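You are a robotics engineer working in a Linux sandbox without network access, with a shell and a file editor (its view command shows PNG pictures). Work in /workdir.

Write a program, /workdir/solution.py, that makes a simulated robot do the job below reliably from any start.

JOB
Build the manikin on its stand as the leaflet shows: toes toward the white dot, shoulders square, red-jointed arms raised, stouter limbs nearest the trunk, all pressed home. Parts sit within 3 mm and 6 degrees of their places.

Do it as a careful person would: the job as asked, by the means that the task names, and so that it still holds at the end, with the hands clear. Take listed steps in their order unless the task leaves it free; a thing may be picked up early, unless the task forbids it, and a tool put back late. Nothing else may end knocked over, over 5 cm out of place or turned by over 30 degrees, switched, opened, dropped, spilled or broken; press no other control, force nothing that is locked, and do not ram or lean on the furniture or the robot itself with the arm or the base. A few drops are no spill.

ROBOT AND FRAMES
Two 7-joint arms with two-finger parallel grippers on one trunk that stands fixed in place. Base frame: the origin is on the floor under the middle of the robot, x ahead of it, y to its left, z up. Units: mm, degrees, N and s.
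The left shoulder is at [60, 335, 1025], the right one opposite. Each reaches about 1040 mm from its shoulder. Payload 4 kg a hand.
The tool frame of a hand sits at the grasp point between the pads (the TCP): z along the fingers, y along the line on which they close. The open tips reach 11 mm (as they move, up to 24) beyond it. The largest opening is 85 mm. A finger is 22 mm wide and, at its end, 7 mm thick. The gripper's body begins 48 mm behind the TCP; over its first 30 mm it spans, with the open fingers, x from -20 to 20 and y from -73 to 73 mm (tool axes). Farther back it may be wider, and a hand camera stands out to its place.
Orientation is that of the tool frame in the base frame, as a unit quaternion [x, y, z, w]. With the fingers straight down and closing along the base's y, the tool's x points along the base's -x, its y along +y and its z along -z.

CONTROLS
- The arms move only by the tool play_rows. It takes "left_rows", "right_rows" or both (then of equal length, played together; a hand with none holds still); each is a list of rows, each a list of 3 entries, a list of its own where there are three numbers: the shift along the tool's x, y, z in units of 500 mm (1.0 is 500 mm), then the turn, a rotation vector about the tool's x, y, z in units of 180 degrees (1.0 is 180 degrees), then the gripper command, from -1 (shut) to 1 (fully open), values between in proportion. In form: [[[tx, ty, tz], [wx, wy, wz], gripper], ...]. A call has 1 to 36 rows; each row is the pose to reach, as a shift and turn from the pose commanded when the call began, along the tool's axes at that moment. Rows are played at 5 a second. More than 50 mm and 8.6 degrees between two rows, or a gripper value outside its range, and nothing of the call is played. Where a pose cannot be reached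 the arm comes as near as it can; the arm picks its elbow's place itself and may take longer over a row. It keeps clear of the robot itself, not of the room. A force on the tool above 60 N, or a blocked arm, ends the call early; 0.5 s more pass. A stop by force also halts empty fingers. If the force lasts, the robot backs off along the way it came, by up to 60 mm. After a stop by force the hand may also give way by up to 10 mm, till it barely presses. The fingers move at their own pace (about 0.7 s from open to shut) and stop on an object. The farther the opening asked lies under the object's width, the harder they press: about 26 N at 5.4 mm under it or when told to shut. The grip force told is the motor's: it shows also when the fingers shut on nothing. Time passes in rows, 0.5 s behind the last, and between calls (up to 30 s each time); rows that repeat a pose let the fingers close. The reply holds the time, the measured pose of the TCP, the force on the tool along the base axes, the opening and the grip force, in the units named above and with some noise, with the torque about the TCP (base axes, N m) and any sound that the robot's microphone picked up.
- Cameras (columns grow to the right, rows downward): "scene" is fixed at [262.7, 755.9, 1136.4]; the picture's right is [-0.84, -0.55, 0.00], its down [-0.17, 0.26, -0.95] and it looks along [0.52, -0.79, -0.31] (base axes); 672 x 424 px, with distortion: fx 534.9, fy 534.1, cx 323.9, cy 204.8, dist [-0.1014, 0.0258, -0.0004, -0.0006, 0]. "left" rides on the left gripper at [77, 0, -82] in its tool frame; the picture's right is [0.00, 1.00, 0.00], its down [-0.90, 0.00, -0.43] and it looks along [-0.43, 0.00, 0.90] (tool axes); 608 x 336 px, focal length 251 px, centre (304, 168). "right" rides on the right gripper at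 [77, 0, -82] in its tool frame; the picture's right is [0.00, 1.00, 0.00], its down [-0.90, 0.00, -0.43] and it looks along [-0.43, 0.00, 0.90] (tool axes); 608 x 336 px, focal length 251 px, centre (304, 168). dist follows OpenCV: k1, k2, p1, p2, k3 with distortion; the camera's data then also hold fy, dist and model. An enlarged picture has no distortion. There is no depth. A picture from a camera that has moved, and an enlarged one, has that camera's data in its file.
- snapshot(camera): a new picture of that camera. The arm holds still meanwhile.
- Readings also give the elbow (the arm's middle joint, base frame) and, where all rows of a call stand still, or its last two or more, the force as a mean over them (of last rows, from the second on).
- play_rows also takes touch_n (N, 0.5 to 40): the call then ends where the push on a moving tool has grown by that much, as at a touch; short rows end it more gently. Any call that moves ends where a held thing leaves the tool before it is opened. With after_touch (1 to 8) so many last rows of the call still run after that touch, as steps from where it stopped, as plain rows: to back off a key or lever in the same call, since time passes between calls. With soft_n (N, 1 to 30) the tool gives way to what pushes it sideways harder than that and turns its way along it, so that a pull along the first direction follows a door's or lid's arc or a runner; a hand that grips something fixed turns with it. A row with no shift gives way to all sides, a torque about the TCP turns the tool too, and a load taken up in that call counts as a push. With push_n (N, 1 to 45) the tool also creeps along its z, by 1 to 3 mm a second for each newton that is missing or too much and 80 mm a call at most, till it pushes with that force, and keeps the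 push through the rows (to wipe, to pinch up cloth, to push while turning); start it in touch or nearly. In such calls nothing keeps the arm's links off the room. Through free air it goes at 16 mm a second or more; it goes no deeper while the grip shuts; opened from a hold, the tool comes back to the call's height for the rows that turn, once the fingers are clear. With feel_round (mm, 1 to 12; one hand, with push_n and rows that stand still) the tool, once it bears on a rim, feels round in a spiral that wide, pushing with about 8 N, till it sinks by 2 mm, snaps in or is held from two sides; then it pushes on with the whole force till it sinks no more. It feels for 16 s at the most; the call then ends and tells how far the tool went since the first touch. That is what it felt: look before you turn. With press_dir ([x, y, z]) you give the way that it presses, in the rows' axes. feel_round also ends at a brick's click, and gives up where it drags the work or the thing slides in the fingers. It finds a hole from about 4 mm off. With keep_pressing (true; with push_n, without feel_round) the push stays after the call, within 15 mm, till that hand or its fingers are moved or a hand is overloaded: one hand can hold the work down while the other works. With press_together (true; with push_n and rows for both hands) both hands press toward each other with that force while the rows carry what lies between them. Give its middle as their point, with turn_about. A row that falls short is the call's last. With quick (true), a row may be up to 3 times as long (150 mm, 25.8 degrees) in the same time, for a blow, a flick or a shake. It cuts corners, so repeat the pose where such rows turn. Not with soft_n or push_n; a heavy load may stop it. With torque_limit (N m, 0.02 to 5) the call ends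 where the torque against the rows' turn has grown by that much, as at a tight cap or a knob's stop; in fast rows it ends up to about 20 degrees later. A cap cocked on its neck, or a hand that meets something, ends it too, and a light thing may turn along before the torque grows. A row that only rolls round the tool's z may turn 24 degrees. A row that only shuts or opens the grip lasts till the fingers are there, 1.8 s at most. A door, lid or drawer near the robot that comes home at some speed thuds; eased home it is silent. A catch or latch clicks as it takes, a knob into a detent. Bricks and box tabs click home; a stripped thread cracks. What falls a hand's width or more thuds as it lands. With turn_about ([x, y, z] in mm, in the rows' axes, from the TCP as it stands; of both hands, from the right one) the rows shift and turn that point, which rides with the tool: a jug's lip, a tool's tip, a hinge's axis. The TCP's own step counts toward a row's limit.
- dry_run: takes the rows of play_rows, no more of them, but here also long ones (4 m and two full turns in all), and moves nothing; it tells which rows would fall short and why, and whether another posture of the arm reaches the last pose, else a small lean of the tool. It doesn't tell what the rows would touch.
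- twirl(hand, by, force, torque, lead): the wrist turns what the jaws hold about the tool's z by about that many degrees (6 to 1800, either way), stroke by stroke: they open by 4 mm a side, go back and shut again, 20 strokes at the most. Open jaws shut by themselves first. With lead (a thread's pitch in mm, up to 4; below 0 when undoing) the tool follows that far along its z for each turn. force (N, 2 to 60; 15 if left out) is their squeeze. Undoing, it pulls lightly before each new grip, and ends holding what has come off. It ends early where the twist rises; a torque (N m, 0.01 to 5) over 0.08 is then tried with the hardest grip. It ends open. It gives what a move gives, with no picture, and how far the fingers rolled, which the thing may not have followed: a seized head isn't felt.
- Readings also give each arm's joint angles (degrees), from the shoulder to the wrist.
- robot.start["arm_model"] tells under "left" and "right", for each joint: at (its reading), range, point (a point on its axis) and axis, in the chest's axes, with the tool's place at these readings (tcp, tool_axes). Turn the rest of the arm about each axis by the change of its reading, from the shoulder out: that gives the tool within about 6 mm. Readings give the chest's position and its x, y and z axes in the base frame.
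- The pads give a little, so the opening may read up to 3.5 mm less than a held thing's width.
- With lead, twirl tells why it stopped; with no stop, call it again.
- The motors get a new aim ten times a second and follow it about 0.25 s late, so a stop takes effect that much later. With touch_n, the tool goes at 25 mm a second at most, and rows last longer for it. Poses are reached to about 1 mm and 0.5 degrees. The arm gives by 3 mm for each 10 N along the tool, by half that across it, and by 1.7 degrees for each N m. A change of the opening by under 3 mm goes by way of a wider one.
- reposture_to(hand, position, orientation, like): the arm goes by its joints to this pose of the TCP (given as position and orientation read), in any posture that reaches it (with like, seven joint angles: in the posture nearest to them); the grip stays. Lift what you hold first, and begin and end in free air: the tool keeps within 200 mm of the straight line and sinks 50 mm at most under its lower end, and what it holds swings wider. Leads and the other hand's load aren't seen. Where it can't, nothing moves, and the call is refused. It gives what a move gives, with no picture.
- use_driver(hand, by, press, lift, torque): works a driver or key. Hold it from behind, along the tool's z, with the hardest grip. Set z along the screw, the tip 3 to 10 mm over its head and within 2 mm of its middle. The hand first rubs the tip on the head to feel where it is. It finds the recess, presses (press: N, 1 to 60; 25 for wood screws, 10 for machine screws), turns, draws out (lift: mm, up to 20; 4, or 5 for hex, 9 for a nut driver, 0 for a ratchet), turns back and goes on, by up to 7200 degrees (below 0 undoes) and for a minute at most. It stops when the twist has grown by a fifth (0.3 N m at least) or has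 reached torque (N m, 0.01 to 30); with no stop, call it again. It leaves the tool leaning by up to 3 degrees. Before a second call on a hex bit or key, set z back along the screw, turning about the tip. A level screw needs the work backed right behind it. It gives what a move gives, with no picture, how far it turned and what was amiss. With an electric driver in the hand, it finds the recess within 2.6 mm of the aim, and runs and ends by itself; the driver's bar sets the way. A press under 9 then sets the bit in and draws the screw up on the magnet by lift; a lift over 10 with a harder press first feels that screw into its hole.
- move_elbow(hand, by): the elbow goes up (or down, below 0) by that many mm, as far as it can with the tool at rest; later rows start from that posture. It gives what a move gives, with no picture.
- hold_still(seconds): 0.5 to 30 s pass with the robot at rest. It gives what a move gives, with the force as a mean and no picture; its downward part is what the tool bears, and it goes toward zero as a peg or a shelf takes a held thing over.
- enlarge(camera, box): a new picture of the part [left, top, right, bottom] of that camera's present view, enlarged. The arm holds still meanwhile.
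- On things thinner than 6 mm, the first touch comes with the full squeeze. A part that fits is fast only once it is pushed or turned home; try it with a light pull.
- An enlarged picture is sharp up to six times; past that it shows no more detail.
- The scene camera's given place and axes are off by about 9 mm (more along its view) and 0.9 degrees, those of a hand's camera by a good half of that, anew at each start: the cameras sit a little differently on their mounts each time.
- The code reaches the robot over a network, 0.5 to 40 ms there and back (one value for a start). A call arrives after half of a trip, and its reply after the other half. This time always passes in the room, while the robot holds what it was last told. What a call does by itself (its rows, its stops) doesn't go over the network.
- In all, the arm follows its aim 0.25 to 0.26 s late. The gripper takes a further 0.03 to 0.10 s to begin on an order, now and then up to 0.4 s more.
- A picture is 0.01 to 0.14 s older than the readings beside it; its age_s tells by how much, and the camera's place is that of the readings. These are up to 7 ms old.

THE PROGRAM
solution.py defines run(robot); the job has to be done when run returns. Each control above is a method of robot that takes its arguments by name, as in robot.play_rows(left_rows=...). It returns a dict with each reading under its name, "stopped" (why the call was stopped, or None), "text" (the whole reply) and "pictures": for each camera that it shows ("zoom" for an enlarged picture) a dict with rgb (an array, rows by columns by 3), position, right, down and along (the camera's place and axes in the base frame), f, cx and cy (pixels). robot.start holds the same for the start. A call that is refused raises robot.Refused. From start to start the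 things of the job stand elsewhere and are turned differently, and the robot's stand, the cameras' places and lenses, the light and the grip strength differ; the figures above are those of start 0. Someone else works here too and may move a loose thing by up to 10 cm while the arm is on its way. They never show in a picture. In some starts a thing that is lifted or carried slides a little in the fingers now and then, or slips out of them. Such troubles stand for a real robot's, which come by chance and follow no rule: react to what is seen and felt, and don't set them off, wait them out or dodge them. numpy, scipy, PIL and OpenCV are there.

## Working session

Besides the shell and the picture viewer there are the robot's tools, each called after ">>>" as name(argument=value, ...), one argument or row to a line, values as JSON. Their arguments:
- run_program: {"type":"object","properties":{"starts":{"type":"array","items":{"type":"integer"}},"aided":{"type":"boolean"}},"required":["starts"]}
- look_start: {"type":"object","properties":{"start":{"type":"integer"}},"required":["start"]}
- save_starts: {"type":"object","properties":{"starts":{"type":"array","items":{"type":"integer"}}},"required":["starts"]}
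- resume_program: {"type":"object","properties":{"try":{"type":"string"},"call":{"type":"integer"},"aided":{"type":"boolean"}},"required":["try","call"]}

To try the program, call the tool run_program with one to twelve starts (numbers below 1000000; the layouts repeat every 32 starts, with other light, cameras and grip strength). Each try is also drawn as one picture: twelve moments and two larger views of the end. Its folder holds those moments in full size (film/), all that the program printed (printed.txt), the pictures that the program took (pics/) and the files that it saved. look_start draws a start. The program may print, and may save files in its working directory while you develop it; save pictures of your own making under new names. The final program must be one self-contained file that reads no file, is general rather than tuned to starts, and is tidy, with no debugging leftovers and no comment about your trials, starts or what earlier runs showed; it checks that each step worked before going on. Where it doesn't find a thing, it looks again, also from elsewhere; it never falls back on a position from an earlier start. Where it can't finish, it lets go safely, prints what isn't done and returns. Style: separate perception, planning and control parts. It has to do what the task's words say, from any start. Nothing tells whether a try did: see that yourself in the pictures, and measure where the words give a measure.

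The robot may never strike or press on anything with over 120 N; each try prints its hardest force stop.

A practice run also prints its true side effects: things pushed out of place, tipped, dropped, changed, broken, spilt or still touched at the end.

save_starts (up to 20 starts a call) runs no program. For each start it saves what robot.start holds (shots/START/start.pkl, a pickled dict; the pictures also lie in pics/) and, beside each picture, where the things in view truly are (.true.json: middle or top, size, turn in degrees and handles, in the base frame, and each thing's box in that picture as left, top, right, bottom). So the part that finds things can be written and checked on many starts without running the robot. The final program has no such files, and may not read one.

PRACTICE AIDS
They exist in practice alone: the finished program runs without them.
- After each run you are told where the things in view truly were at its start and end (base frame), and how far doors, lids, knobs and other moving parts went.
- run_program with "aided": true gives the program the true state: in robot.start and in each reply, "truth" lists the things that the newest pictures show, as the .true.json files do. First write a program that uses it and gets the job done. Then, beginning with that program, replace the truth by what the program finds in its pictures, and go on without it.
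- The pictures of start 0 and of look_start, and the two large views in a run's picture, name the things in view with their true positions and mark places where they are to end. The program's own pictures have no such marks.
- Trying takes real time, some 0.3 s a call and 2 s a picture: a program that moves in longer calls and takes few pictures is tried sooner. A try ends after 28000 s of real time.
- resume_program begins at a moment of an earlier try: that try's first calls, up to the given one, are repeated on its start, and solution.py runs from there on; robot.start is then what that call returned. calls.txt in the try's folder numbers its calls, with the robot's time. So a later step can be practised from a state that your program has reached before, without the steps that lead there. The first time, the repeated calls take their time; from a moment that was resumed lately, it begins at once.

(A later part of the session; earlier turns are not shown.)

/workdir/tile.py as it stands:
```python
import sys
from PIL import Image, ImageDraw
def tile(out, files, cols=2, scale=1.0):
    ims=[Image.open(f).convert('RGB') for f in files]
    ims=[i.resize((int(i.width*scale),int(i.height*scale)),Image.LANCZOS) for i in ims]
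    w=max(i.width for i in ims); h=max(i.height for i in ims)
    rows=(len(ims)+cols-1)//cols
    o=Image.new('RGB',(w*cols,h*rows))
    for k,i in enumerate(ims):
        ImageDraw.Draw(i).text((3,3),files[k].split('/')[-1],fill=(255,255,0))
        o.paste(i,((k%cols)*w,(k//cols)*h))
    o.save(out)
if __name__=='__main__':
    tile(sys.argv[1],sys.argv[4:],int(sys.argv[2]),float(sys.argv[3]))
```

>>> run_program(
  starts=[552243,538336,650952,883162,552260,537766,596491,679922,263126,257625,906971,600797],
)

```text
start 552243: the program ran to its end; ended at 825 s after 697 calls; force stops 0; side effects: none; picture: runs/059_start552243/film.png
truly, at the start (base frame, mm): manikin stand middle [760.0, -1.0, 753.0], turned -116.0 degrees; manikin hip block middle [743.0, 284.0, 764.0], turned -89.0 degrees; manikin foot middle [656.0, 233.0, 759.0], turned -89.0 degrees; manikin shin middle [744.0, 194.0, 775.0], turned -89.0 degrees; manikin thigh middle [742.0, 374.0, 779.0], turned -89.0 degrees; manikin foot middle [673.0, -211.0, 759.0], turned -84.0 degrees; manikin shin middle [761.0, -211.0, 775.0], turned -84.0 degrees; manikin thigh middle [781.0, -390.0, 779.0], turned -84.0 degrees; manikin waist ball middle [662.0, 333.0, 760.0], turned -89.0 degrees; manikin chest middle [771.0, -301.0, 772.0], turned -84.0 degrees; manikin head middle [697.0, -359.0, 767.0], turned -84.0 degrees; manikin upper arm middle [664.0, 183.0, 771.0], turned -89.0 degrees; manikin forearm middle [661.0, 383.0, 768.0], turned -89.0 degrees; manikin hand middle [663.0, 283.0, 762.0], turned -89.0 degrees; manikin upper arm middle [691.0, -310.0, 771.0], turned -84.0 degrees; manikin forearm middle [703.0, -409.0, 768.0], turned -84.0 degrees
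truly, at the end (base frame, mm): manikin stand middle [759.0, -1.0, 753.0], turned -116.0 degrees; manikin hip block middle [765.0, -4.0, 876.0], turned -116.0 degrees; manikin foot middle [763.0, 11.0, 769.0], turned -116.0 degrees; manikin shin middle [770.0, 8.0, 797.0], turned -105.0 degrees; manikin thigh middle [770.0, 8.0, 846.0], turned -115.0 degrees; manikin foot middle [752.0, -12.0, 769.0], turned -115.0 degrees; manikin shin middle [759.0, -15.0, 797.0], turned -39.0 degrees; manikin thigh middle [759.0, -15.0, 846.0], turned -29.0 degrees; manikin waist ball middle [765.0, -4.0, 894.0], turned -112.0 degrees; manikin chest middle [765.0, -4.0, 921.0], turned -116.0 degrees; manikin head middle [765.0, -3.0, 954.0], turned -59.0 degrees; manikin upper arm middle [776.0, 20.0, 954.0], turned -152.0 degrees; manikin forearm middle [776.0, 20.0, 988.0], turned -126.0 degrees; manikin hand middle [776.0, 20.0, 1013.0], turned -116.0 degrees; manikin upper arm middle [753.0, -27.0, 954.0], turned -19.0 degrees; manikin forearm middle [753.0, -27.0, 988.0], turned -51.0 degrees
The manikin is built.

start 538336: the program ran to its end; ended at 1077 s after 903 calls; force stops 0; side effects: none; picture: runs/059_start538336/film.png
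truly, at the start (base frame, mm): manikin stand middle [765.0, -31.0, 753.0], turned -111.0 degrees; manikin hip block middle [745.0, 263.0, 764.0], turned -82.0 degrees; manikin foot middle [665.0, 202.0, 759.0], turned -82.0 degrees; manikin shin middle [757.0, 174.0, 775.0], turned -82.0 degrees; manikin thigh middle [733.0, 353.0, 779.0], turned -82.0 degrees; manikin foot middle [692.0, -207.0, 759.0], turned -95.0 degrees; manikin shin middle [778.0, -224.0, 775.0], turned -95.0 degrees; manikin thigh middle [762.0, -404.0, 779.0], turned -95.0 degrees; manikin waist ball middle [659.0, 302.0, 760.0], turned -82.0 degrees; manikin chest middle [770.0, -314.0, 772.0], turned -95.0 degrees; manikin head middle [686.0, -357.0, 767.0], turned -95.0 degrees; manikin upper arm middle [679.0, 154.0, 771.0], turned -82.0 degrees; manikin forearm middle [652.0, 352.0, 768.0], turned -82.0 degrees; manikin hand middle [665.0, 253.0, 762.0], turned -82.0 degrees; manikin upper arm middle [691.0, -307.0, 771.0], turned -95.0 degrees; manikin forearm middle [682.0, -407.0, 768.0], turned -95.0 degrees
truly, at the end (base frame, mm): manikin stand middle [765.0, -31.0, 753.0], turned -111.0 degrees; manikin hip block middle [770.0, -34.0, 876.0], turned -112.0 degrees; manikin foot middle [768.0, -19.0, 769.0], turned -111.0 degrees; manikin shin middle [775.0, -22.0, 797.0], turned -103.0 degrees; manikin thigh middle [775.0, -22.0, 846.0], turned -113.0 degrees; manikin foot middle [759.0, -43.0, 769.0], turned -111.0 degrees; manikin shin middle [766.0, -45.0, 797.0], turned -46.0 degrees; manikin thigh middle [766.0, -45.0, 846.0], turned -25.0 degrees; manikin waist ball middle [770.0, -34.0, 894.0], turned -124.0 degrees; manikin chest middle [771.0, -34.0, 921.0],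 turned -112.0 degrees; manikin head middle [770.0, -33.0, 955.0], turned -66.0 degrees; manikin upper arm middle [780.0, -9.0, 954.0], turned -134.0 degrees; manikin forearm middle [780.0, -9.0, 988.0], turned -102.0 degrees; manikin hand middle [780.0, -9.0, 1013.0], turned 71.0 degrees; manikin upper arm middle [761.0, -58.0, 954.0], turned -31.0 degrees; manikin forearm middle [761.0, -58.0, 988.0], turned -65.0 degrees
Looking again: the head slipped out of the fingers.
Looking again: the stand may have turned with the hand.
The manikin is built.

start 650952: the program ran to its end; ended at 897 s after 756 calls; force stops 0; side effects: none; picture: runs/059_start650952/film.png
truly, at the start (base frame, mm): manikin stand middle [743.0, -2.0, 753.0], turned -89.0 degrees; manikin hip block middle [740.0, 281.0, 764.0], turned -78.0 degrees; manikin foot middle [665.0, 214.0, 759.0], turned -78.0 degrees; manikin shin middle [759.0, 193.0, 775.0], turned -78.0 degrees; manikin thigh middle [722.0, 369.0, 779.0], turned -78.0 degrees; manikin foot middle [660.0, -211.0, 759.0], turned -92.0 degrees; manikin shin middle [747.0, -224.0, 775.0], turned -92.0 degrees; manikin thigh middle [742.0, -404.0, 779.0], turned -92.0 degrees; manikin waist ball middle [652.0, 314.0, 760.0], turned -78.0 degrees; manikin chest middle [744.0, -314.0, 772.0], turned -92.0 degrees; manikin head middle [663.0, -361.0, 767.0], turned -92.0 degrees; manikin upper arm middle [683.0, 167.0, 771.0], turned -78.0 degrees; manikin forearm middle [641.0, 363.0, 768.0], turned -78.0 degrees; manikin hand middle [662.0, 265.0, 762.0], turned -78.0 degrees; manikin upper arm middle [664.0, -311.0, 771.0], turned -92.0 degrees; manikin forearm middle [661.0, -411.0, 768.0], turned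 -92.0 degrees
truly, at the end (base frame, mm): manikin stand middle [743.0, -2.0, 753.0], turned -89.0 degrees; manikin hip block middle [749.0, -2.0, 876.0], turned -90.0 degrees; manikin foot middle [742.0, 11.0, 769.0], turned -89.0 degrees; manikin shin middle [749.0, 11.0, 797.0], turned -148.0 degrees; manikin thigh middle [749.0, 11.0, 846.0], turned -158.0 degrees; manikin foot middle [742.0, -14.0, 769.0], turned -89.0 degrees; manikin shin middle [749.0, -14.0, 797.0], turned -81.0 degrees; manikin thigh middle [749.0, -14.0, 846.0], turned -61.0 degrees; manikin waist ball middle [749.0, -2.0, 894.0], turned -129.0 degrees; manikin chest middle [749.0, -2.0, 921.0], turned -89.0 degrees; manikin head middle [749.0, -2.0, 954.0], turned -60.0 degrees; manikin upper arm middle [748.0, 25.0, 954.0], turned -104.0 degrees; manikin forearm middle [748.0, 25.0, 988.0], turned -106.0 degrees; manikin hand middle [748.0, 25.0, 1013.0], turned -90.0 degrees; manikin forearm middle [749.0, -28.0, 988.0], turned -60.0 degrees; manikin hand middle [749.0, -28.0, 1013.0], turned -89.0 degrees
Looking again: the waist ball slipped out of the fingers.
The manikin is built.

start 883162: the program ran to its end; ended at 861 s after 726 calls; force stops 0; side effects: none; picture: runs/059_start883162/film.png
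truly, at the start (base frame, mm): manikin stand middle [744.0, 15.0, 753.0], turned -101.0 degrees; manikin hip block middle [777.0, 266.0, 764.0], turned -90.0 degrees; manikin foot middle [689.0, 216.0, 759.0], turned -90.0 degrees; manikin shin middle [776.0, 176.0, 775.0], turned -90.0 degrees; manikin thigh middle [777.0, 356.0, 779.0], turned -90.0 degrees; manikin foot middle [656.0, -215.0, 759.0], turned -88.0 degrees; manikin shin middle [744.0, -222.0, 775.0], turned -88.0 degrees; manikin thigh middle [750.0, -402.0, 779.0], turned -88.0 degrees; manikin waist ball middle [697.0, 316.0, 760.0], turned -90.0 degrees; manikin chest middle [747.0, -312.0, 772.0], turned -88.0 degrees; manikin head middle [669.0, -365.0, 767.0], turned -88.0 degrees; manikin upper arm middle [696.0, 166.0, 771.0], turned -90.0 degrees; manikin hand middle [697.0, 266.0, 762.0], turned -90.0 degrees; manikin upper arm middle [667.0, -315.0, 771.0], turned -88.0 degrees; manikin forearm middle [670.0, -415.0, 768.0], turned -88.0 degrees; manikin hand middle [665.0, -265.0, 762.0], turned -88.0 degrees
truly, at the end (base frame, mm): manikin stand middle [744.0, 15.0, 753.0], turned -101.0 degrees; manikin hip block middle [750.0, 14.0, 876.0], turned -101.0 degrees; manikin foot middle [745.0, 28.0, 769.0], turned -101.0 degrees; manikin shin middle [753.0, 26.0, 797.0], turned -101.0 degrees; manikin thigh middle [753.0, 26.0, 846.0], turned -111.0 degrees; manikin foot middle [741.0, 3.0, 769.0], turned -100.0 degrees; manikin shin middle [748.0, 2.0, 797.0], turned -30.0 degrees; manikin thigh middle [748.0, 2.0, 846.0], turned -8.0 degrees; manikin waist ball middle [750.0, 14.0, 894.0], turned -111.0 degrees; manikin chest middle [750.0, 14.0, 921.0], turned -100.0 degrees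; manikin head middle [750.0, 14.0, 955.0], turned -59.0 degrees; manikin upper arm middle [755.0, 40.0, 954.0], turned -160.0 degrees; manikin forearm middle [755.0, 40.0, 988.0], turned -111.0 degrees; manikin hand middle [755.0, 40.0, 1013.0], turned -101.0 degrees; manikin upper arm middle [745.0, -12.0, 954.0], turned -20.0 degrees; manikin forearm middle [745.0, -12.0, 988.0], turned -48.0 degrees
The manikin is built.

start 552260: the program ran to its end; ended at 835 s after 715 calls; force stops 0; side effects: none; picture: runs/059_start552260/film.png
truly, at the start (base frame, mm): manikin stand middle [749.0, -56.0, 753.0], turned -82.0 degrees; manikin hip block middle [740.0, 273.0, 764.0], turned -80.0 degrees; manikin foot middle [663.0, 209.0, 759.0], turned -80.0 degrees; manikin shin middle [756.0, 185.0, 775.0], turned -80.0 degrees; manikin thigh middle [725.0, 362.0, 779.0], turned -80.0 degrees; manikin foot middle [689.0, -209.0, 759.0], turned -94.0 degrees; manikin shin middle [776.0, -225.0, 775.0], turned -94.0 degrees; manikin thigh middle [763.0, -404.0, 779.0], turned -94.0 degrees; manikin waist ball middle [653.0, 309.0, 760.0], turned -80.0 degrees; manikin chest middle [769.0, -315.0, 772.0], turned -94.0 degrees; manikin head middle [686.0, -359.0, 767.0], turned -94.0 degrees; manikin upper arm middle [678.0, 161.0, 771.0], turned -80.0 degrees; manikin forearm middle [644.0, 358.0, 768.0], turned -80.0 degrees; manikin hand middle [661.0, 260.0, 762.0], turned -80.0 degrees; manikin upper arm middle [689.0, -309.0, 771.0], turned -94.0 degrees; manikin forearm middle [682.0, -409.0, 768.0], turned -94.0 degrees
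truly, at the end (base frame, mm): manikin stand middle [749.0, -56.0, 753.0], turned -82.0 degrees; manikin hip block middle [755.0, -56.0, 876.0], turned -81.0 degrees; manikin foot middle [746.0, -44.0, 769.0], turned -82.0 degrees; manikin shin middle [753.0, -43.0, 797.0], turned -143.0 degrees; manikin thigh middle [753.0, -43.0, 846.0], turned -152.0 degrees; manikin foot middle [750.0, -69.0, 769.0], turned -82.0 degrees; manikin shin middle [757.0, -68.0, 797.0], turned -86.0 degrees; manikin thigh middle [757.0, -68.0, 846.0], turned -65.0 degrees; manikin waist ball middle [755.0, -56.0, 894.0], turned -150.0 degrees; manikin chest middle [755.0, -56.0, 921.0], turned -82.0 degrees; manikin head middle [755.0, -55.0, 955.0], turned -76.0 degrees; manikin upper arm middle [751.0, -29.0, 954.0], turned -123.0 degrees; manikin forearm middle [751.0, -29.0, 988.0], turned -111.0 degrees; manikin hand middle [751.0, -29.0, 1013.0], turned -82.0 degrees; manikin upper arm middle [758.0, -82.0, 954.0], turned -16.0 degrees; manikin forearm middle [758.0, -82.0, 988.0], turned -65.0 degrees
The manikin is built.

start 537766: the program ran to its end; ended at 913 s after 775 calls; force stops 0; side effects: none; picture: runs/059_start537766/film.png
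truly, at the start (base frame, mm): manikin stand middle [753.0, 32.0, 753.0], turned -76.0 degrees; manikin hip block middle [757.0, 285.0, 764.0], turned -76.0 degrees; manikin foot middle [684.0, 216.0, 759.0], turned -76.0 degrees; manikin shin middle [778.0, 198.0, 775.0], turned -76.0 degrees; manikin thigh middle [735.0, 373.0, 779.0], turned -76.0 degrees; manikin foot middle [675.0, -207.0, 759.0], turned -87.0 degrees; manikin shin middle [763.0, -212.0, 775.0], turned -87.0 degrees; manikin thigh middle [773.0, -392.0, 779.0], turned -87.0 degrees; manikin waist ball middle [667.0, 314.0, 760.0], turned -76.0 degrees; manikin chest middle [768.0, -302.0, 772.0], turned -87.0 degrees; manikin head middle [691.0, -357.0, 767.0], turned -87.0 degrees; manikin upper arm middle [703.0, 169.0, 771.0], turned -76.0 degrees; manikin forearm middle [655.0, 363.0, 768.0], turned -76.0 degrees; manikin hand middle [679.0, 266.0, 762.0], turned -76.0 degrees; manikin upper arm middle [688.0, -307.0, 771.0], turned -87.0 degrees; manikin forearm middle [693.0, -406.0, 768.0], turned -87.0 degrees
truly, at the end (base frame, mm): manikin stand middle [753.0, 32.0, 753.0], turned -76.0 degrees; manikin hip block middle [759.0, 34.0, 876.0], turned -76.0 degrees; manikin foot middle [749.0, 44.0, 769.0], turned -76.0 degrees; manikin shin middle [756.0, 46.0, 797.0], turned -132.0 degrees; manikin thigh middle [756.0, 46.0, 846.0], turned -142.0 degrees; manikin foot middle [755.0, 20.0, 769.0], turned -76.0 degrees; manikin shin middle [762.0, 21.0, 797.0], turned -73.0 degrees; manikin thigh middle [762.0, 21.0, 846.0], turned -63.0 degrees; manikin waist ball middle [759.0, 34.0, 894.0], turned -121.0 degrees; manikin chest middle [759.0, 34.0, 921.0], turned -76.0 degrees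; manikin head middle [759.0, 34.0, 956.0], turned -62.0 degrees; manikin upper arm middle [753.0, 59.0, 954.0], turned -142.0 degrees; manikin forearm middle [753.0, 59.0, 988.0], turned -101.0 degrees; manikin hand middle [753.0, 59.0, 1013.0], turned -77.0 degrees; manikin upper arm middle [765.0, 8.0, 954.0], turned -13.0 degrees; manikin forearm middle [765.0, 8.0, 988.0], turned -52.0 degrees
The manikin is built.

start 596491: the program ran to its end; ended at 830 s after 709 calls; force stops 0; side effects: none; picture: runs/059_start596491/film.png
truly, at the start (base frame, mm): manikin stand middle [743.0, 11.0, 753.0], turned -73.0 degrees; manikin hip block middle [763.0, 288.0, 764.0], turned -87.0 degrees; manikin foot middle [678.0, 235.0, 759.0], turned -87.0 degrees; manikin shin middle [767.0, 199.0, 775.0], turned -87.0 degrees; manikin thigh middle [759.0, 378.0, 779.0], turned -87.0 degrees; manikin foot middle [674.0, -207.0, 759.0], turned -87.0 degrees; manikin shin middle [761.0, -212.0, 775.0], turned -87.0 degrees; manikin thigh middle [771.0, -392.0, 779.0], turned -87.0 degrees; manikin waist ball middle [681.0, 335.0, 760.0], turned -87.0 degrees; manikin chest middle [766.0, -302.0, 772.0], turned -87.0 degrees; manikin head middle [689.0, -356.0, 767.0], turned -87.0 degrees; manikin upper arm middle [687.0, 185.0, 771.0], turned -87.0 degrees; manikin forearm middle [678.0, 385.0, 768.0], turned -87.0 degrees; manikin hand middle [683.0, 285.0, 762.0], turned -87.0 degrees; manikin upper arm middle [686.0, -306.0, 771.0], turned -87.0 degrees; manikin forearm middle [692.0, -406.0, 768.0], turned -87.0 degrees
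truly, at the end (base frame, mm): manikin stand middle [743.0, 11.0, 753.0], turned -72.0 degrees; manikin hip block middle [748.0, 12.0, 876.0], turned -73.0 degrees; manikin foot middle [738.0, 22.0, 769.0], turned -73.0 degrees; manikin shin middle [745.0, 25.0, 797.0], turned -140.0 degrees; manikin thigh middle [745.0, 25.0, 846.0], turned -150.0 degrees; manikin foot middle [745.0, -1.0, 769.0], turned -72.0 degrees; manikin shin middle [752.0, 1.0, 797.0], turned -70.0 degrees; manikin thigh middle [752.0, 1.0, 846.0], turned -59.0 degrees; manikin waist ball middle [748.0, 12.0, 894.0], turned -129.0 degrees; manikin chest middle [748.0, 12.0, 921.0], turned -73.0 degrees; manikin head middle [748.0, 13.0, 955.0], turned -60.0 degrees; manikin upper arm middle [740.0, 38.0, 954.0], turned -150.0 degrees; manikin forearm middle [740.0, 38.0, 988.0], turned -121.0 degrees; manikin hand middle [740.0, 38.0, 1013.0], turned -72.0 degrees; manikin forearm middle [756.0, -13.0, 988.0], turned -49.0 degrees; manikin hand middle [756.0, -13.0, 1013.0], turned -73.0 degrees
The manikin is built.

start 679922: the program ran to its end; ended at 921 s after 785 calls; force stops 0; side effects: none; picture: runs/059_start679922/film.png
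truly, at the start (base frame, mm): manikin stand middle [756.0, -4.0, 753.0], turned -85.0 degrees; manikin hip block middle [754.0, 283.0, 764.0], turned -83.0 degrees; manikin foot middle [673.0, 223.0, 759.0], turned -83.0 degrees; manikin shin middle [764.0, 193.0, 775.0], turned -83.0 degrees; manikin thigh middle [743.0, 372.0, 779.0], turned -83.0 degrees; manikin foot middle [672.0, -204.0, 759.0], turned -96.0 degrees; manikin shin middle [758.0, -223.0, 775.0], turned -96.0 degrees; manikin thigh middle [740.0, -402.0, 779.0], turned -96.0 degrees; manikin waist ball middle [669.0, 323.0, 760.0], turned -83.0 degrees; manikin chest middle [749.0, -312.0, 772.0], turned -96.0 degrees; manikin head middle [664.0, -354.0, 767.0], turned -96.0 degrees; manikin upper arm middle [686.0, 174.0, 771.0], turned -83.0 degrees; manikin forearm middle [663.0, 373.0, 768.0], turned -83.0 degrees; manikin hand middle [674.0, 274.0, 762.0], turned -83.0 degrees; manikin upper arm middle [669.0, -305.0, 771.0], turned -96.0 degrees; manikin forearm middle [660.0, -404.0, 768.0], turned -96.0 degrees
truly, at the end (base frame, mm): manikin stand middle [756.0, -4.0, 753.0], turned -85.0 degrees; manikin hip block middle [762.0, -4.0, 876.0], turned -86.0 degrees; manikin foot middle [754.0, 8.0, 769.0], turned -85.0 degrees; manikin shin middle [761.0, 9.0, 797.0], turned -148.0 degrees; manikin thigh middle [761.0, 9.0, 846.0], turned -158.0 degrees; manikin foot middle [756.0, -17.0, 769.0], turned -85.0 degrees; manikin shin middle [763.0, -16.0, 797.0], turned -80.0 degrees; manikin thigh middle [763.0, -16.0, 846.0], turned -60.0 degrees; manikin waist ball middle [762.0, -4.0, 894.0], turned -125.0 degrees; manikin chest middle [762.0, -4.0, 921.0], turned -86.0 degrees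; manikin head middle [762.0, -4.0, 955.0], turned -52.0 degrees; manikin upper arm middle [760.0, 23.0, 954.0], turned -5.0 degrees; manikin forearm middle [760.0, 23.0, 988.0], turned -107.0 degrees; manikin hand middle [760.0, 23.0, 1013.0], turned -86.0 degrees; manikin upper arm middle [764.0, -30.0, 954.0], turned -31.0 degrees; manikin forearm middle [764.0, -30.0, 988.0], turned -59.0 degrees
Looking again: the upper arm slipped out of the fingers.
The manikin is built.

start 263126: the program ran to its end; ended at 796 s after 676 calls; force stops 0; side effects: none; picture: runs/059_start263126/film.png
truly, at the start (base frame, mm): manikin stand middle [734.0, 21.0, 753.0], turned -93.0 degrees; manikin hip block middle [745.0, 272.0, 764.0], turned -87.0 degrees; manikin foot middle [660.0, 218.0, 759.0], turned -87.0 degrees; manikin shin middle [749.0, 182.0, 775.0], turned -87.0 degrees; manikin thigh middle [741.0, 362.0, 779.0], turned -87.0 degrees; manikin foot middle [693.0, -172.0, 759.0], turned -100.0 degrees; manikin shin middle [777.0, -197.0, 775.0], turned -100.0 degrees; manikin thigh middle [745.0, -375.0, 779.0], turned -100.0 degrees; manikin waist ball middle [663.0, 318.0, 760.0], turned -87.0 degrees; manikin chest middle [761.0, -286.0, 772.0], turned -100.0 degrees; manikin head middle [673.0, -321.0, 767.0], turned -100.0 degrees; manikin upper arm middle [670.0, 169.0, 771.0], turned -87.0 degrees; manikin forearm middle [660.0, 368.0, 768.0], turned -87.0 degrees; manikin hand middle [665.0, 268.0, 762.0], turned -87.0 degrees; manikin upper arm middle [682.0, -272.0, 771.0], turned -100.0 degrees; manikin forearm middle [665.0, -370.0, 768.0], turned -100.0 degrees
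truly, at the end (base frame, mm): manikin stand middle [734.0, 21.0, 753.0], turned -93.0 degrees; manikin hip block middle [740.0, 20.0, 876.0], turned -93.0 degrees; manikin foot middle [733.0, 33.0, 769.0], turned -94.0 degrees; manikin shin middle [741.0, 33.0, 797.0], turned -100.0 degrees; manikin thigh middle [741.0, 33.0, 846.0], turned -110.0 degrees; manikin foot middle [732.0, 8.0, 769.0], turned -93.0 degrees; manikin shin middle [739.0, 8.0, 797.0], turned -33.0 degrees; manikin thigh middle [739.0, 8.0, 846.0], turned -23.0 degrees; manikin waist ball middle [740.0, 20.0, 894.0], turned -145.0 degrees; manikin chest middle [740.0, 20.0, 921.0], turned -93.0 degrees; manikin head middle [740.0, 20.0, 954.0], turned -73.0 degrees; manikin upper arm middle [741.0, 47.0, 954.0], turned -142.0 degrees; manikin forearm middle [741.0, 47.0, 988.0], turned -109.0 degrees; manikin hand middle [741.0, 47.0, 1013.0], turned -94.0 degrees; manikin upper arm middle [739.0, -6.0, 954.0], turned -41.0 degrees; manikin forearm middle [739.0, -6.0, 988.0], turned -74.0 degrees
The manikin is built.

start 257625: the program ran to its end; ended at 973 s after 857 calls; force stops 0; side effects: none; picture: runs/059_start257625/film.png
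truly, at the start (base frame, mm): manikin stand middle [751.0, 21.0, 753.0], turned -87.0 degrees; manikin hip block middle [763.0, 282.0, 764.0], turned -84.0 degrees; manikin foot middle [682.0, 222.0, 759.0], turned -84.0 degrees; manikin shin middle [773.0, 192.0, 775.0], turned -84.0 degrees; manikin thigh middle [753.0, 371.0, 779.0], turned -84.0 degrees; manikin foot middle [683.0, -174.0, 759.0], turned -97.0 degrees; manikin shin middle [768.0, -194.0, 775.0], turned -97.0 degrees; manikin thigh middle [748.0, -373.0, 779.0], turned -97.0 degrees; manikin waist ball middle [678.0, 323.0, 760.0], turned -84.0 degrees; manikin chest middle [758.0, -283.0, 772.0], turned -97.0 degrees; manikin head middle [673.0, -324.0, 767.0], turned -97.0 degrees; manikin upper arm middle [695.0, 173.0, 771.0], turned -84.0 degrees; manikin forearm middle [672.0, 372.0, 768.0], turned -84.0 degrees; manikin hand middle [684.0, 273.0, 762.0], turned -84.0 degrees; manikin upper arm middle [679.0, -274.0, 771.0], turned -97.0 degrees; manikin forearm middle [667.0, -374.0, 768.0], turned -97.0 degrees
truly, at the end (base frame, mm): manikin stand middle [751.0, 21.0, 753.0], turned -87.0 degrees; manikin hip block middle [757.0, 21.0, 876.0], turned -87.0 degrees; manikin foot middle [749.0, 33.0, 769.0], turned -86.0 degrees; manikin shin middle [756.0, 33.0, 797.0], turned -150.0 degrees; manikin thigh middle [756.0, 33.0, 846.0], turned -160.0 degrees; manikin foot middle [750.0, 8.0, 769.0], turned -86.0 degrees; manikin shin middle [758.0, 9.0, 797.0], turned -83.0 degrees; manikin thigh middle [757.0, 9.0, 846.0], turned -73.0 degrees; manikin waist ball middle [757.0, 21.0, 894.0], turned -113.0 degrees; manikin chest middle [757.0, 21.0, 921.0], turned -86.0 degrees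; manikin head middle [757.0, 21.0, 954.0], turned -73.0 degrees; manikin upper arm middle [755.0, 47.0, 954.0], turned -140.0 degrees; manikin forearm middle [755.0, 47.0, 988.0], turned -109.0 degrees; manikin hand middle [755.0, 47.0, 1013.0], turned -87.0 degrees; manikin forearm middle [759.0, -6.0, 988.0], turned -74.0 degrees; manikin hand middle [759.0, -6.0, 1013.0], turned -86.0 degrees
Looking again: the upper arm slipped out of the fingers.
The manikin is built.

start 906971: the program ran to its end; ended at 788 s after 679 calls; force stops 0; side effects: none; picture: runs/059_start906971/film.png
truly, at the start (base frame, mm): manikin stand middle [734.0, -34.0, 753.0], turned -63.0 degrees; manikin hip block middle [742.0, 267.0, 764.0], turned -97.0 degrees; manikin foot middle [649.0, 227.0, 759.0], turned -97.0 degrees; manikin shin middle [731.0, 177.0, 775.0], turned -97.0 degrees; manikin thigh middle [753.0, 356.0, 779.0], turned -97.0 degrees; manikin foot middle [655.0, -196.0, 759.0], turned -82.0 degrees; manikin shin middle [743.0, -194.0, 775.0], turned -82.0 degrees; manikin thigh middle [766.0, -372.0, 779.0], turned -82.0 degrees; manikin waist ball middle [669.0, 326.0, 760.0], turned -97.0 degrees; manikin chest middle [755.0, -283.0, 772.0], turned -82.0 degrees; manikin head middle [682.0, -343.0, 767.0], turned -82.0 degrees; manikin upper arm middle [651.0, 177.0, 771.0], turned -97.0 degrees; manikin forearm middle [675.0, 375.0, 768.0], turned -97.0 degrees; manikin hand middle [663.0, 276.0, 762.0], turned -97.0 degrees; manikin upper arm middle [675.0, -294.0, 771.0], turned -82.0 degrees; manikin forearm middle [688.0, -393.0, 768.0], turned -82.0 degrees
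truly, at the end (base frame, mm): manikin stand middle [734.0, -34.0, 753.0], turned -63.0 degrees; manikin hip block middle [740.0, -32.0, 876.0], turned -62.0 degrees; manikin foot middle [727.0, -23.0, 769.0], turned -66.0 degrees; manikin shin middle [734.0, -20.0, 797.0], turned -139.0 degrees; manikin thigh middle [734.0, -20.0, 846.0], turned -160.0 degrees; manikin foot middle [739.0, -46.0, 769.0], turned -64.0 degrees; manikin shin middle [745.0, -43.0, 797.0], turned -65.0 degrees; manikin thigh middle [745.0, -43.0, 846.0], turned -55.0 degrees; manikin waist ball middle [740.0, -32.0, 894.0], turned -138.0 degrees; manikin chest middle [740.0, -32.0, 921.0], turned -63.0 degrees; manikin head middle [740.0, -31.0, 956.0], turned -54.0 degrees; manikin upper arm middle [728.0, -8.0, 954.0], turned -150.0 degrees; manikin forearm middle [752.0, -55.0, 988.0], turned -139.0 degrees; manikin hand middle [728.0, -8.0, 1013.0], turned -63.0 degrees; manikin forearm middle [728.0, -8.0, 988.0], turned -45.0 degrees; manikin hand middle [752.0, -55.0, 1013.0], turned -63.0 degrees
The manikin is built.

start 600797: the program ran to its end; ended at 854 s after 735 calls; force stops 0; side effects: none; picture: runs/059_start600797/film.png
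truly, at the start (base frame, mm): manikin stand middle [765.0, 9.0, 753.0], turned -99.0 degrees; manikin hip block middle [764.0, 273.0, 764.0], turned -89.0 degrees; manikin foot middle [678.0, 221.0, 759.0], turned -89.0 degrees; manikin shin middle [766.0, 183.0, 775.0], turned -89.0 degrees; manikin thigh middle [762.0, 363.0, 779.0], turned -89.0 degrees; manikin foot middle [697.0, -171.0, 759.0], turned -104.0 degrees; manikin shin middle [780.0, -201.0, 775.0], turned -104.0 degrees; manikin thigh middle [737.0, -376.0, 779.0], turned -104.0 degrees; manikin waist ball middle [683.0, 322.0, 760.0], turned -89.0 degrees; manikin chest middle [758.0, -288.0, 772.0], turned -104.0 degrees; manikin head middle [669.0, -318.0, 767.0], turned -104.0 degrees; manikin upper arm middle [686.0, 172.0, 771.0], turned -89.0 degrees; manikin forearm middle [682.0, 371.0, 768.0], turned -89.0 degrees; manikin hand middle [684.0, 272.0, 762.0], turned -89.0 degrees; manikin upper arm middle [681.0, -269.0, 771.0], turned -104.0 degrees; manikin forearm middle [657.0, -367.0, 768.0], turned -104.0 degrees
truly, at the end (base frame, mm): manikin stand middle [765.0, 10.0, 753.0], turned -99.0 degrees; manikin hip block middle [771.0, 9.0, 876.0], turned -98.0 degrees; manikin foot middle [766.0, 22.0, 769.0], turned -100.0 degrees; manikin shin middle [773.0, 21.0, 797.0], turned -108.0 degrees; manikin thigh middle [773.0, 21.0, 846.0], turned -99.0 degrees; manikin foot middle [762.0, -3.0, 769.0], turned -97.0 degrees; manikin shin middle [769.0, -4.0, 797.0], turned -39.0 degrees; manikin thigh middle [769.0, -4.0, 846.0], turned -32.0 degrees; manikin waist ball middle [771.0, 9.0, 894.0], turned -105.0 degrees; manikin chest middle [771.0, 9.0, 921.0], turned -98.0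 degrees; manikin head middle [771.0, 9.0, 954.0], turned -82.0 degrees; manikin upper arm middle [775.0, 35.0, 954.0], turned -146.0 degrees; manikin forearm middle [775.0, 35.0, 988.0], turned -94.0 degrees; manikin hand middle [775.0, 35.0, 1013.0], turned -99.0 degrees; manikin forearm middle [767.0, -17.0, 988.0], turned -83.0 degrees; manikin hand middle [767.0, -17.0, 1013.0], turned -100.0 degrees
The manikin is built.
```

```bash
cd /workdir && md5sum solution.py && files=""; for s in 552243 538336 650952 883162 552260 537766 596491 679922 263126 257625 906971 600797; do d=runs/059_start$s/pics; f=$(ls $d | grep zoom | grep png | sort -n | tail -1); echo $s $f $(ls $d | grep png | sort -n | tail -1); files="$files $d/$f"; done; set -- $files; python tile.py v/r59a.png 3 0.8 $1 $2 $3 $4 $5 $6; shift 6; python tile.py v/r59b.png 3 0.8 $@; ls -la v/r59a.png v/r59b.png; grep -n -i -E "dbg|debug|open\(|pickle|imwrite|truth" solution.py | head
```

```text
da787723f0c34b1198a82dc87693258d  solution.py
552243 742_zoom.png 742_zoom.png
538336 954_zoom.png 954_zoom.png
650952 802_zoom.png 802_zoom.png
883162 771_zoom.png 771_zoom.png
552260 762_zoom.png 762_zoom.png
537766 822_zoom.png 822_zoom.png
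596491 758_zoom.png 758_zoom.png
679922 834_zoom.png 834_zoom.png
263126 723_zoom.png 723_zoom.png
257625 907_zoom.png 907_zoom.png
906971 727_zoom.png 727_zoom.png
600797 782_zoom.png 782_zoom.png
-rw-r--r-- 1 agent agent 821703 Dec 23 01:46 v/r59a.png
-rw-r--r-- 1 agent agent 825473 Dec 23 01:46 v/r59b.png
```

View /workdir/v/r59a.png

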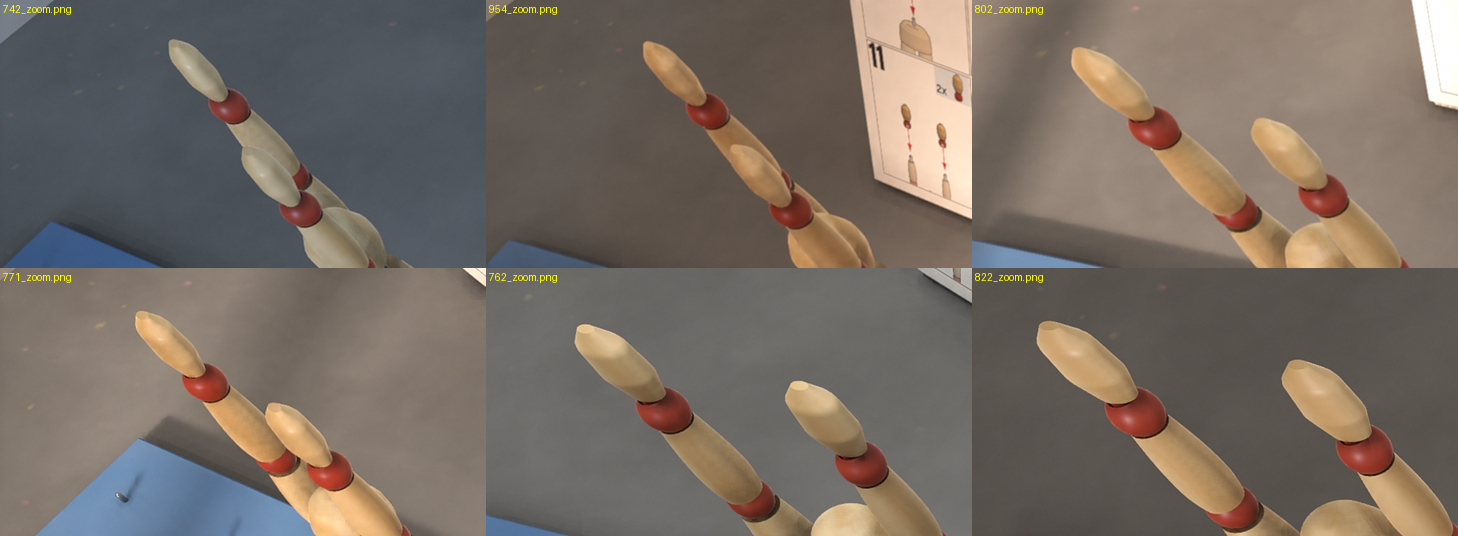

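View /workdir/v/r59b.png

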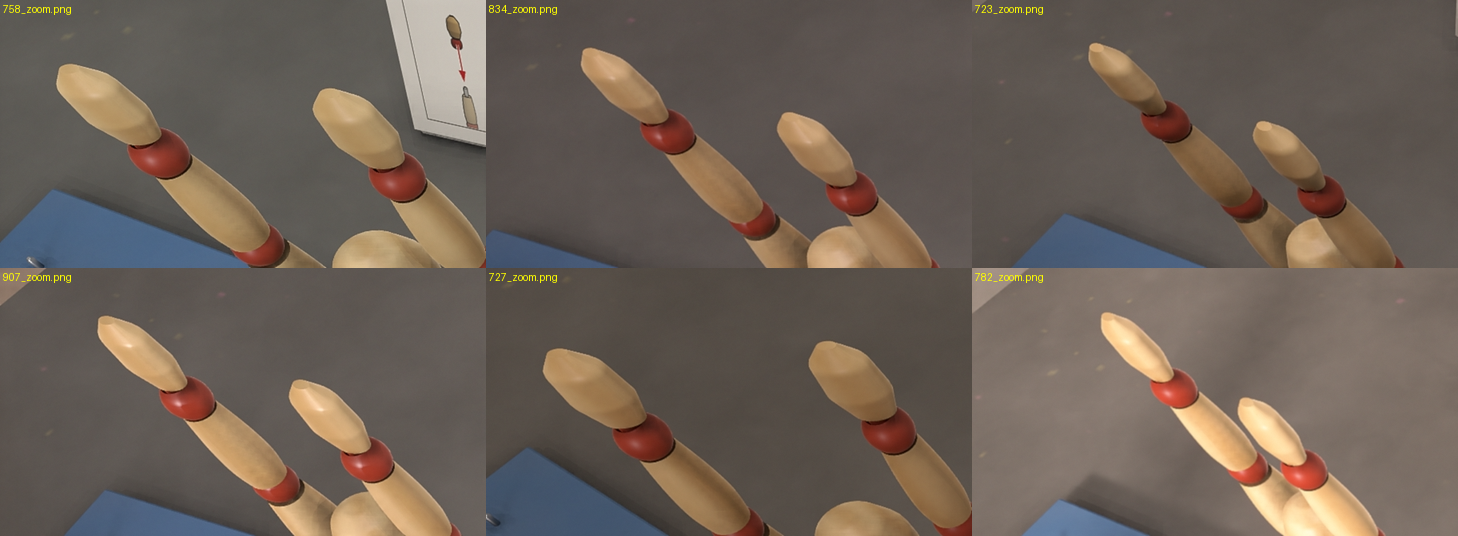

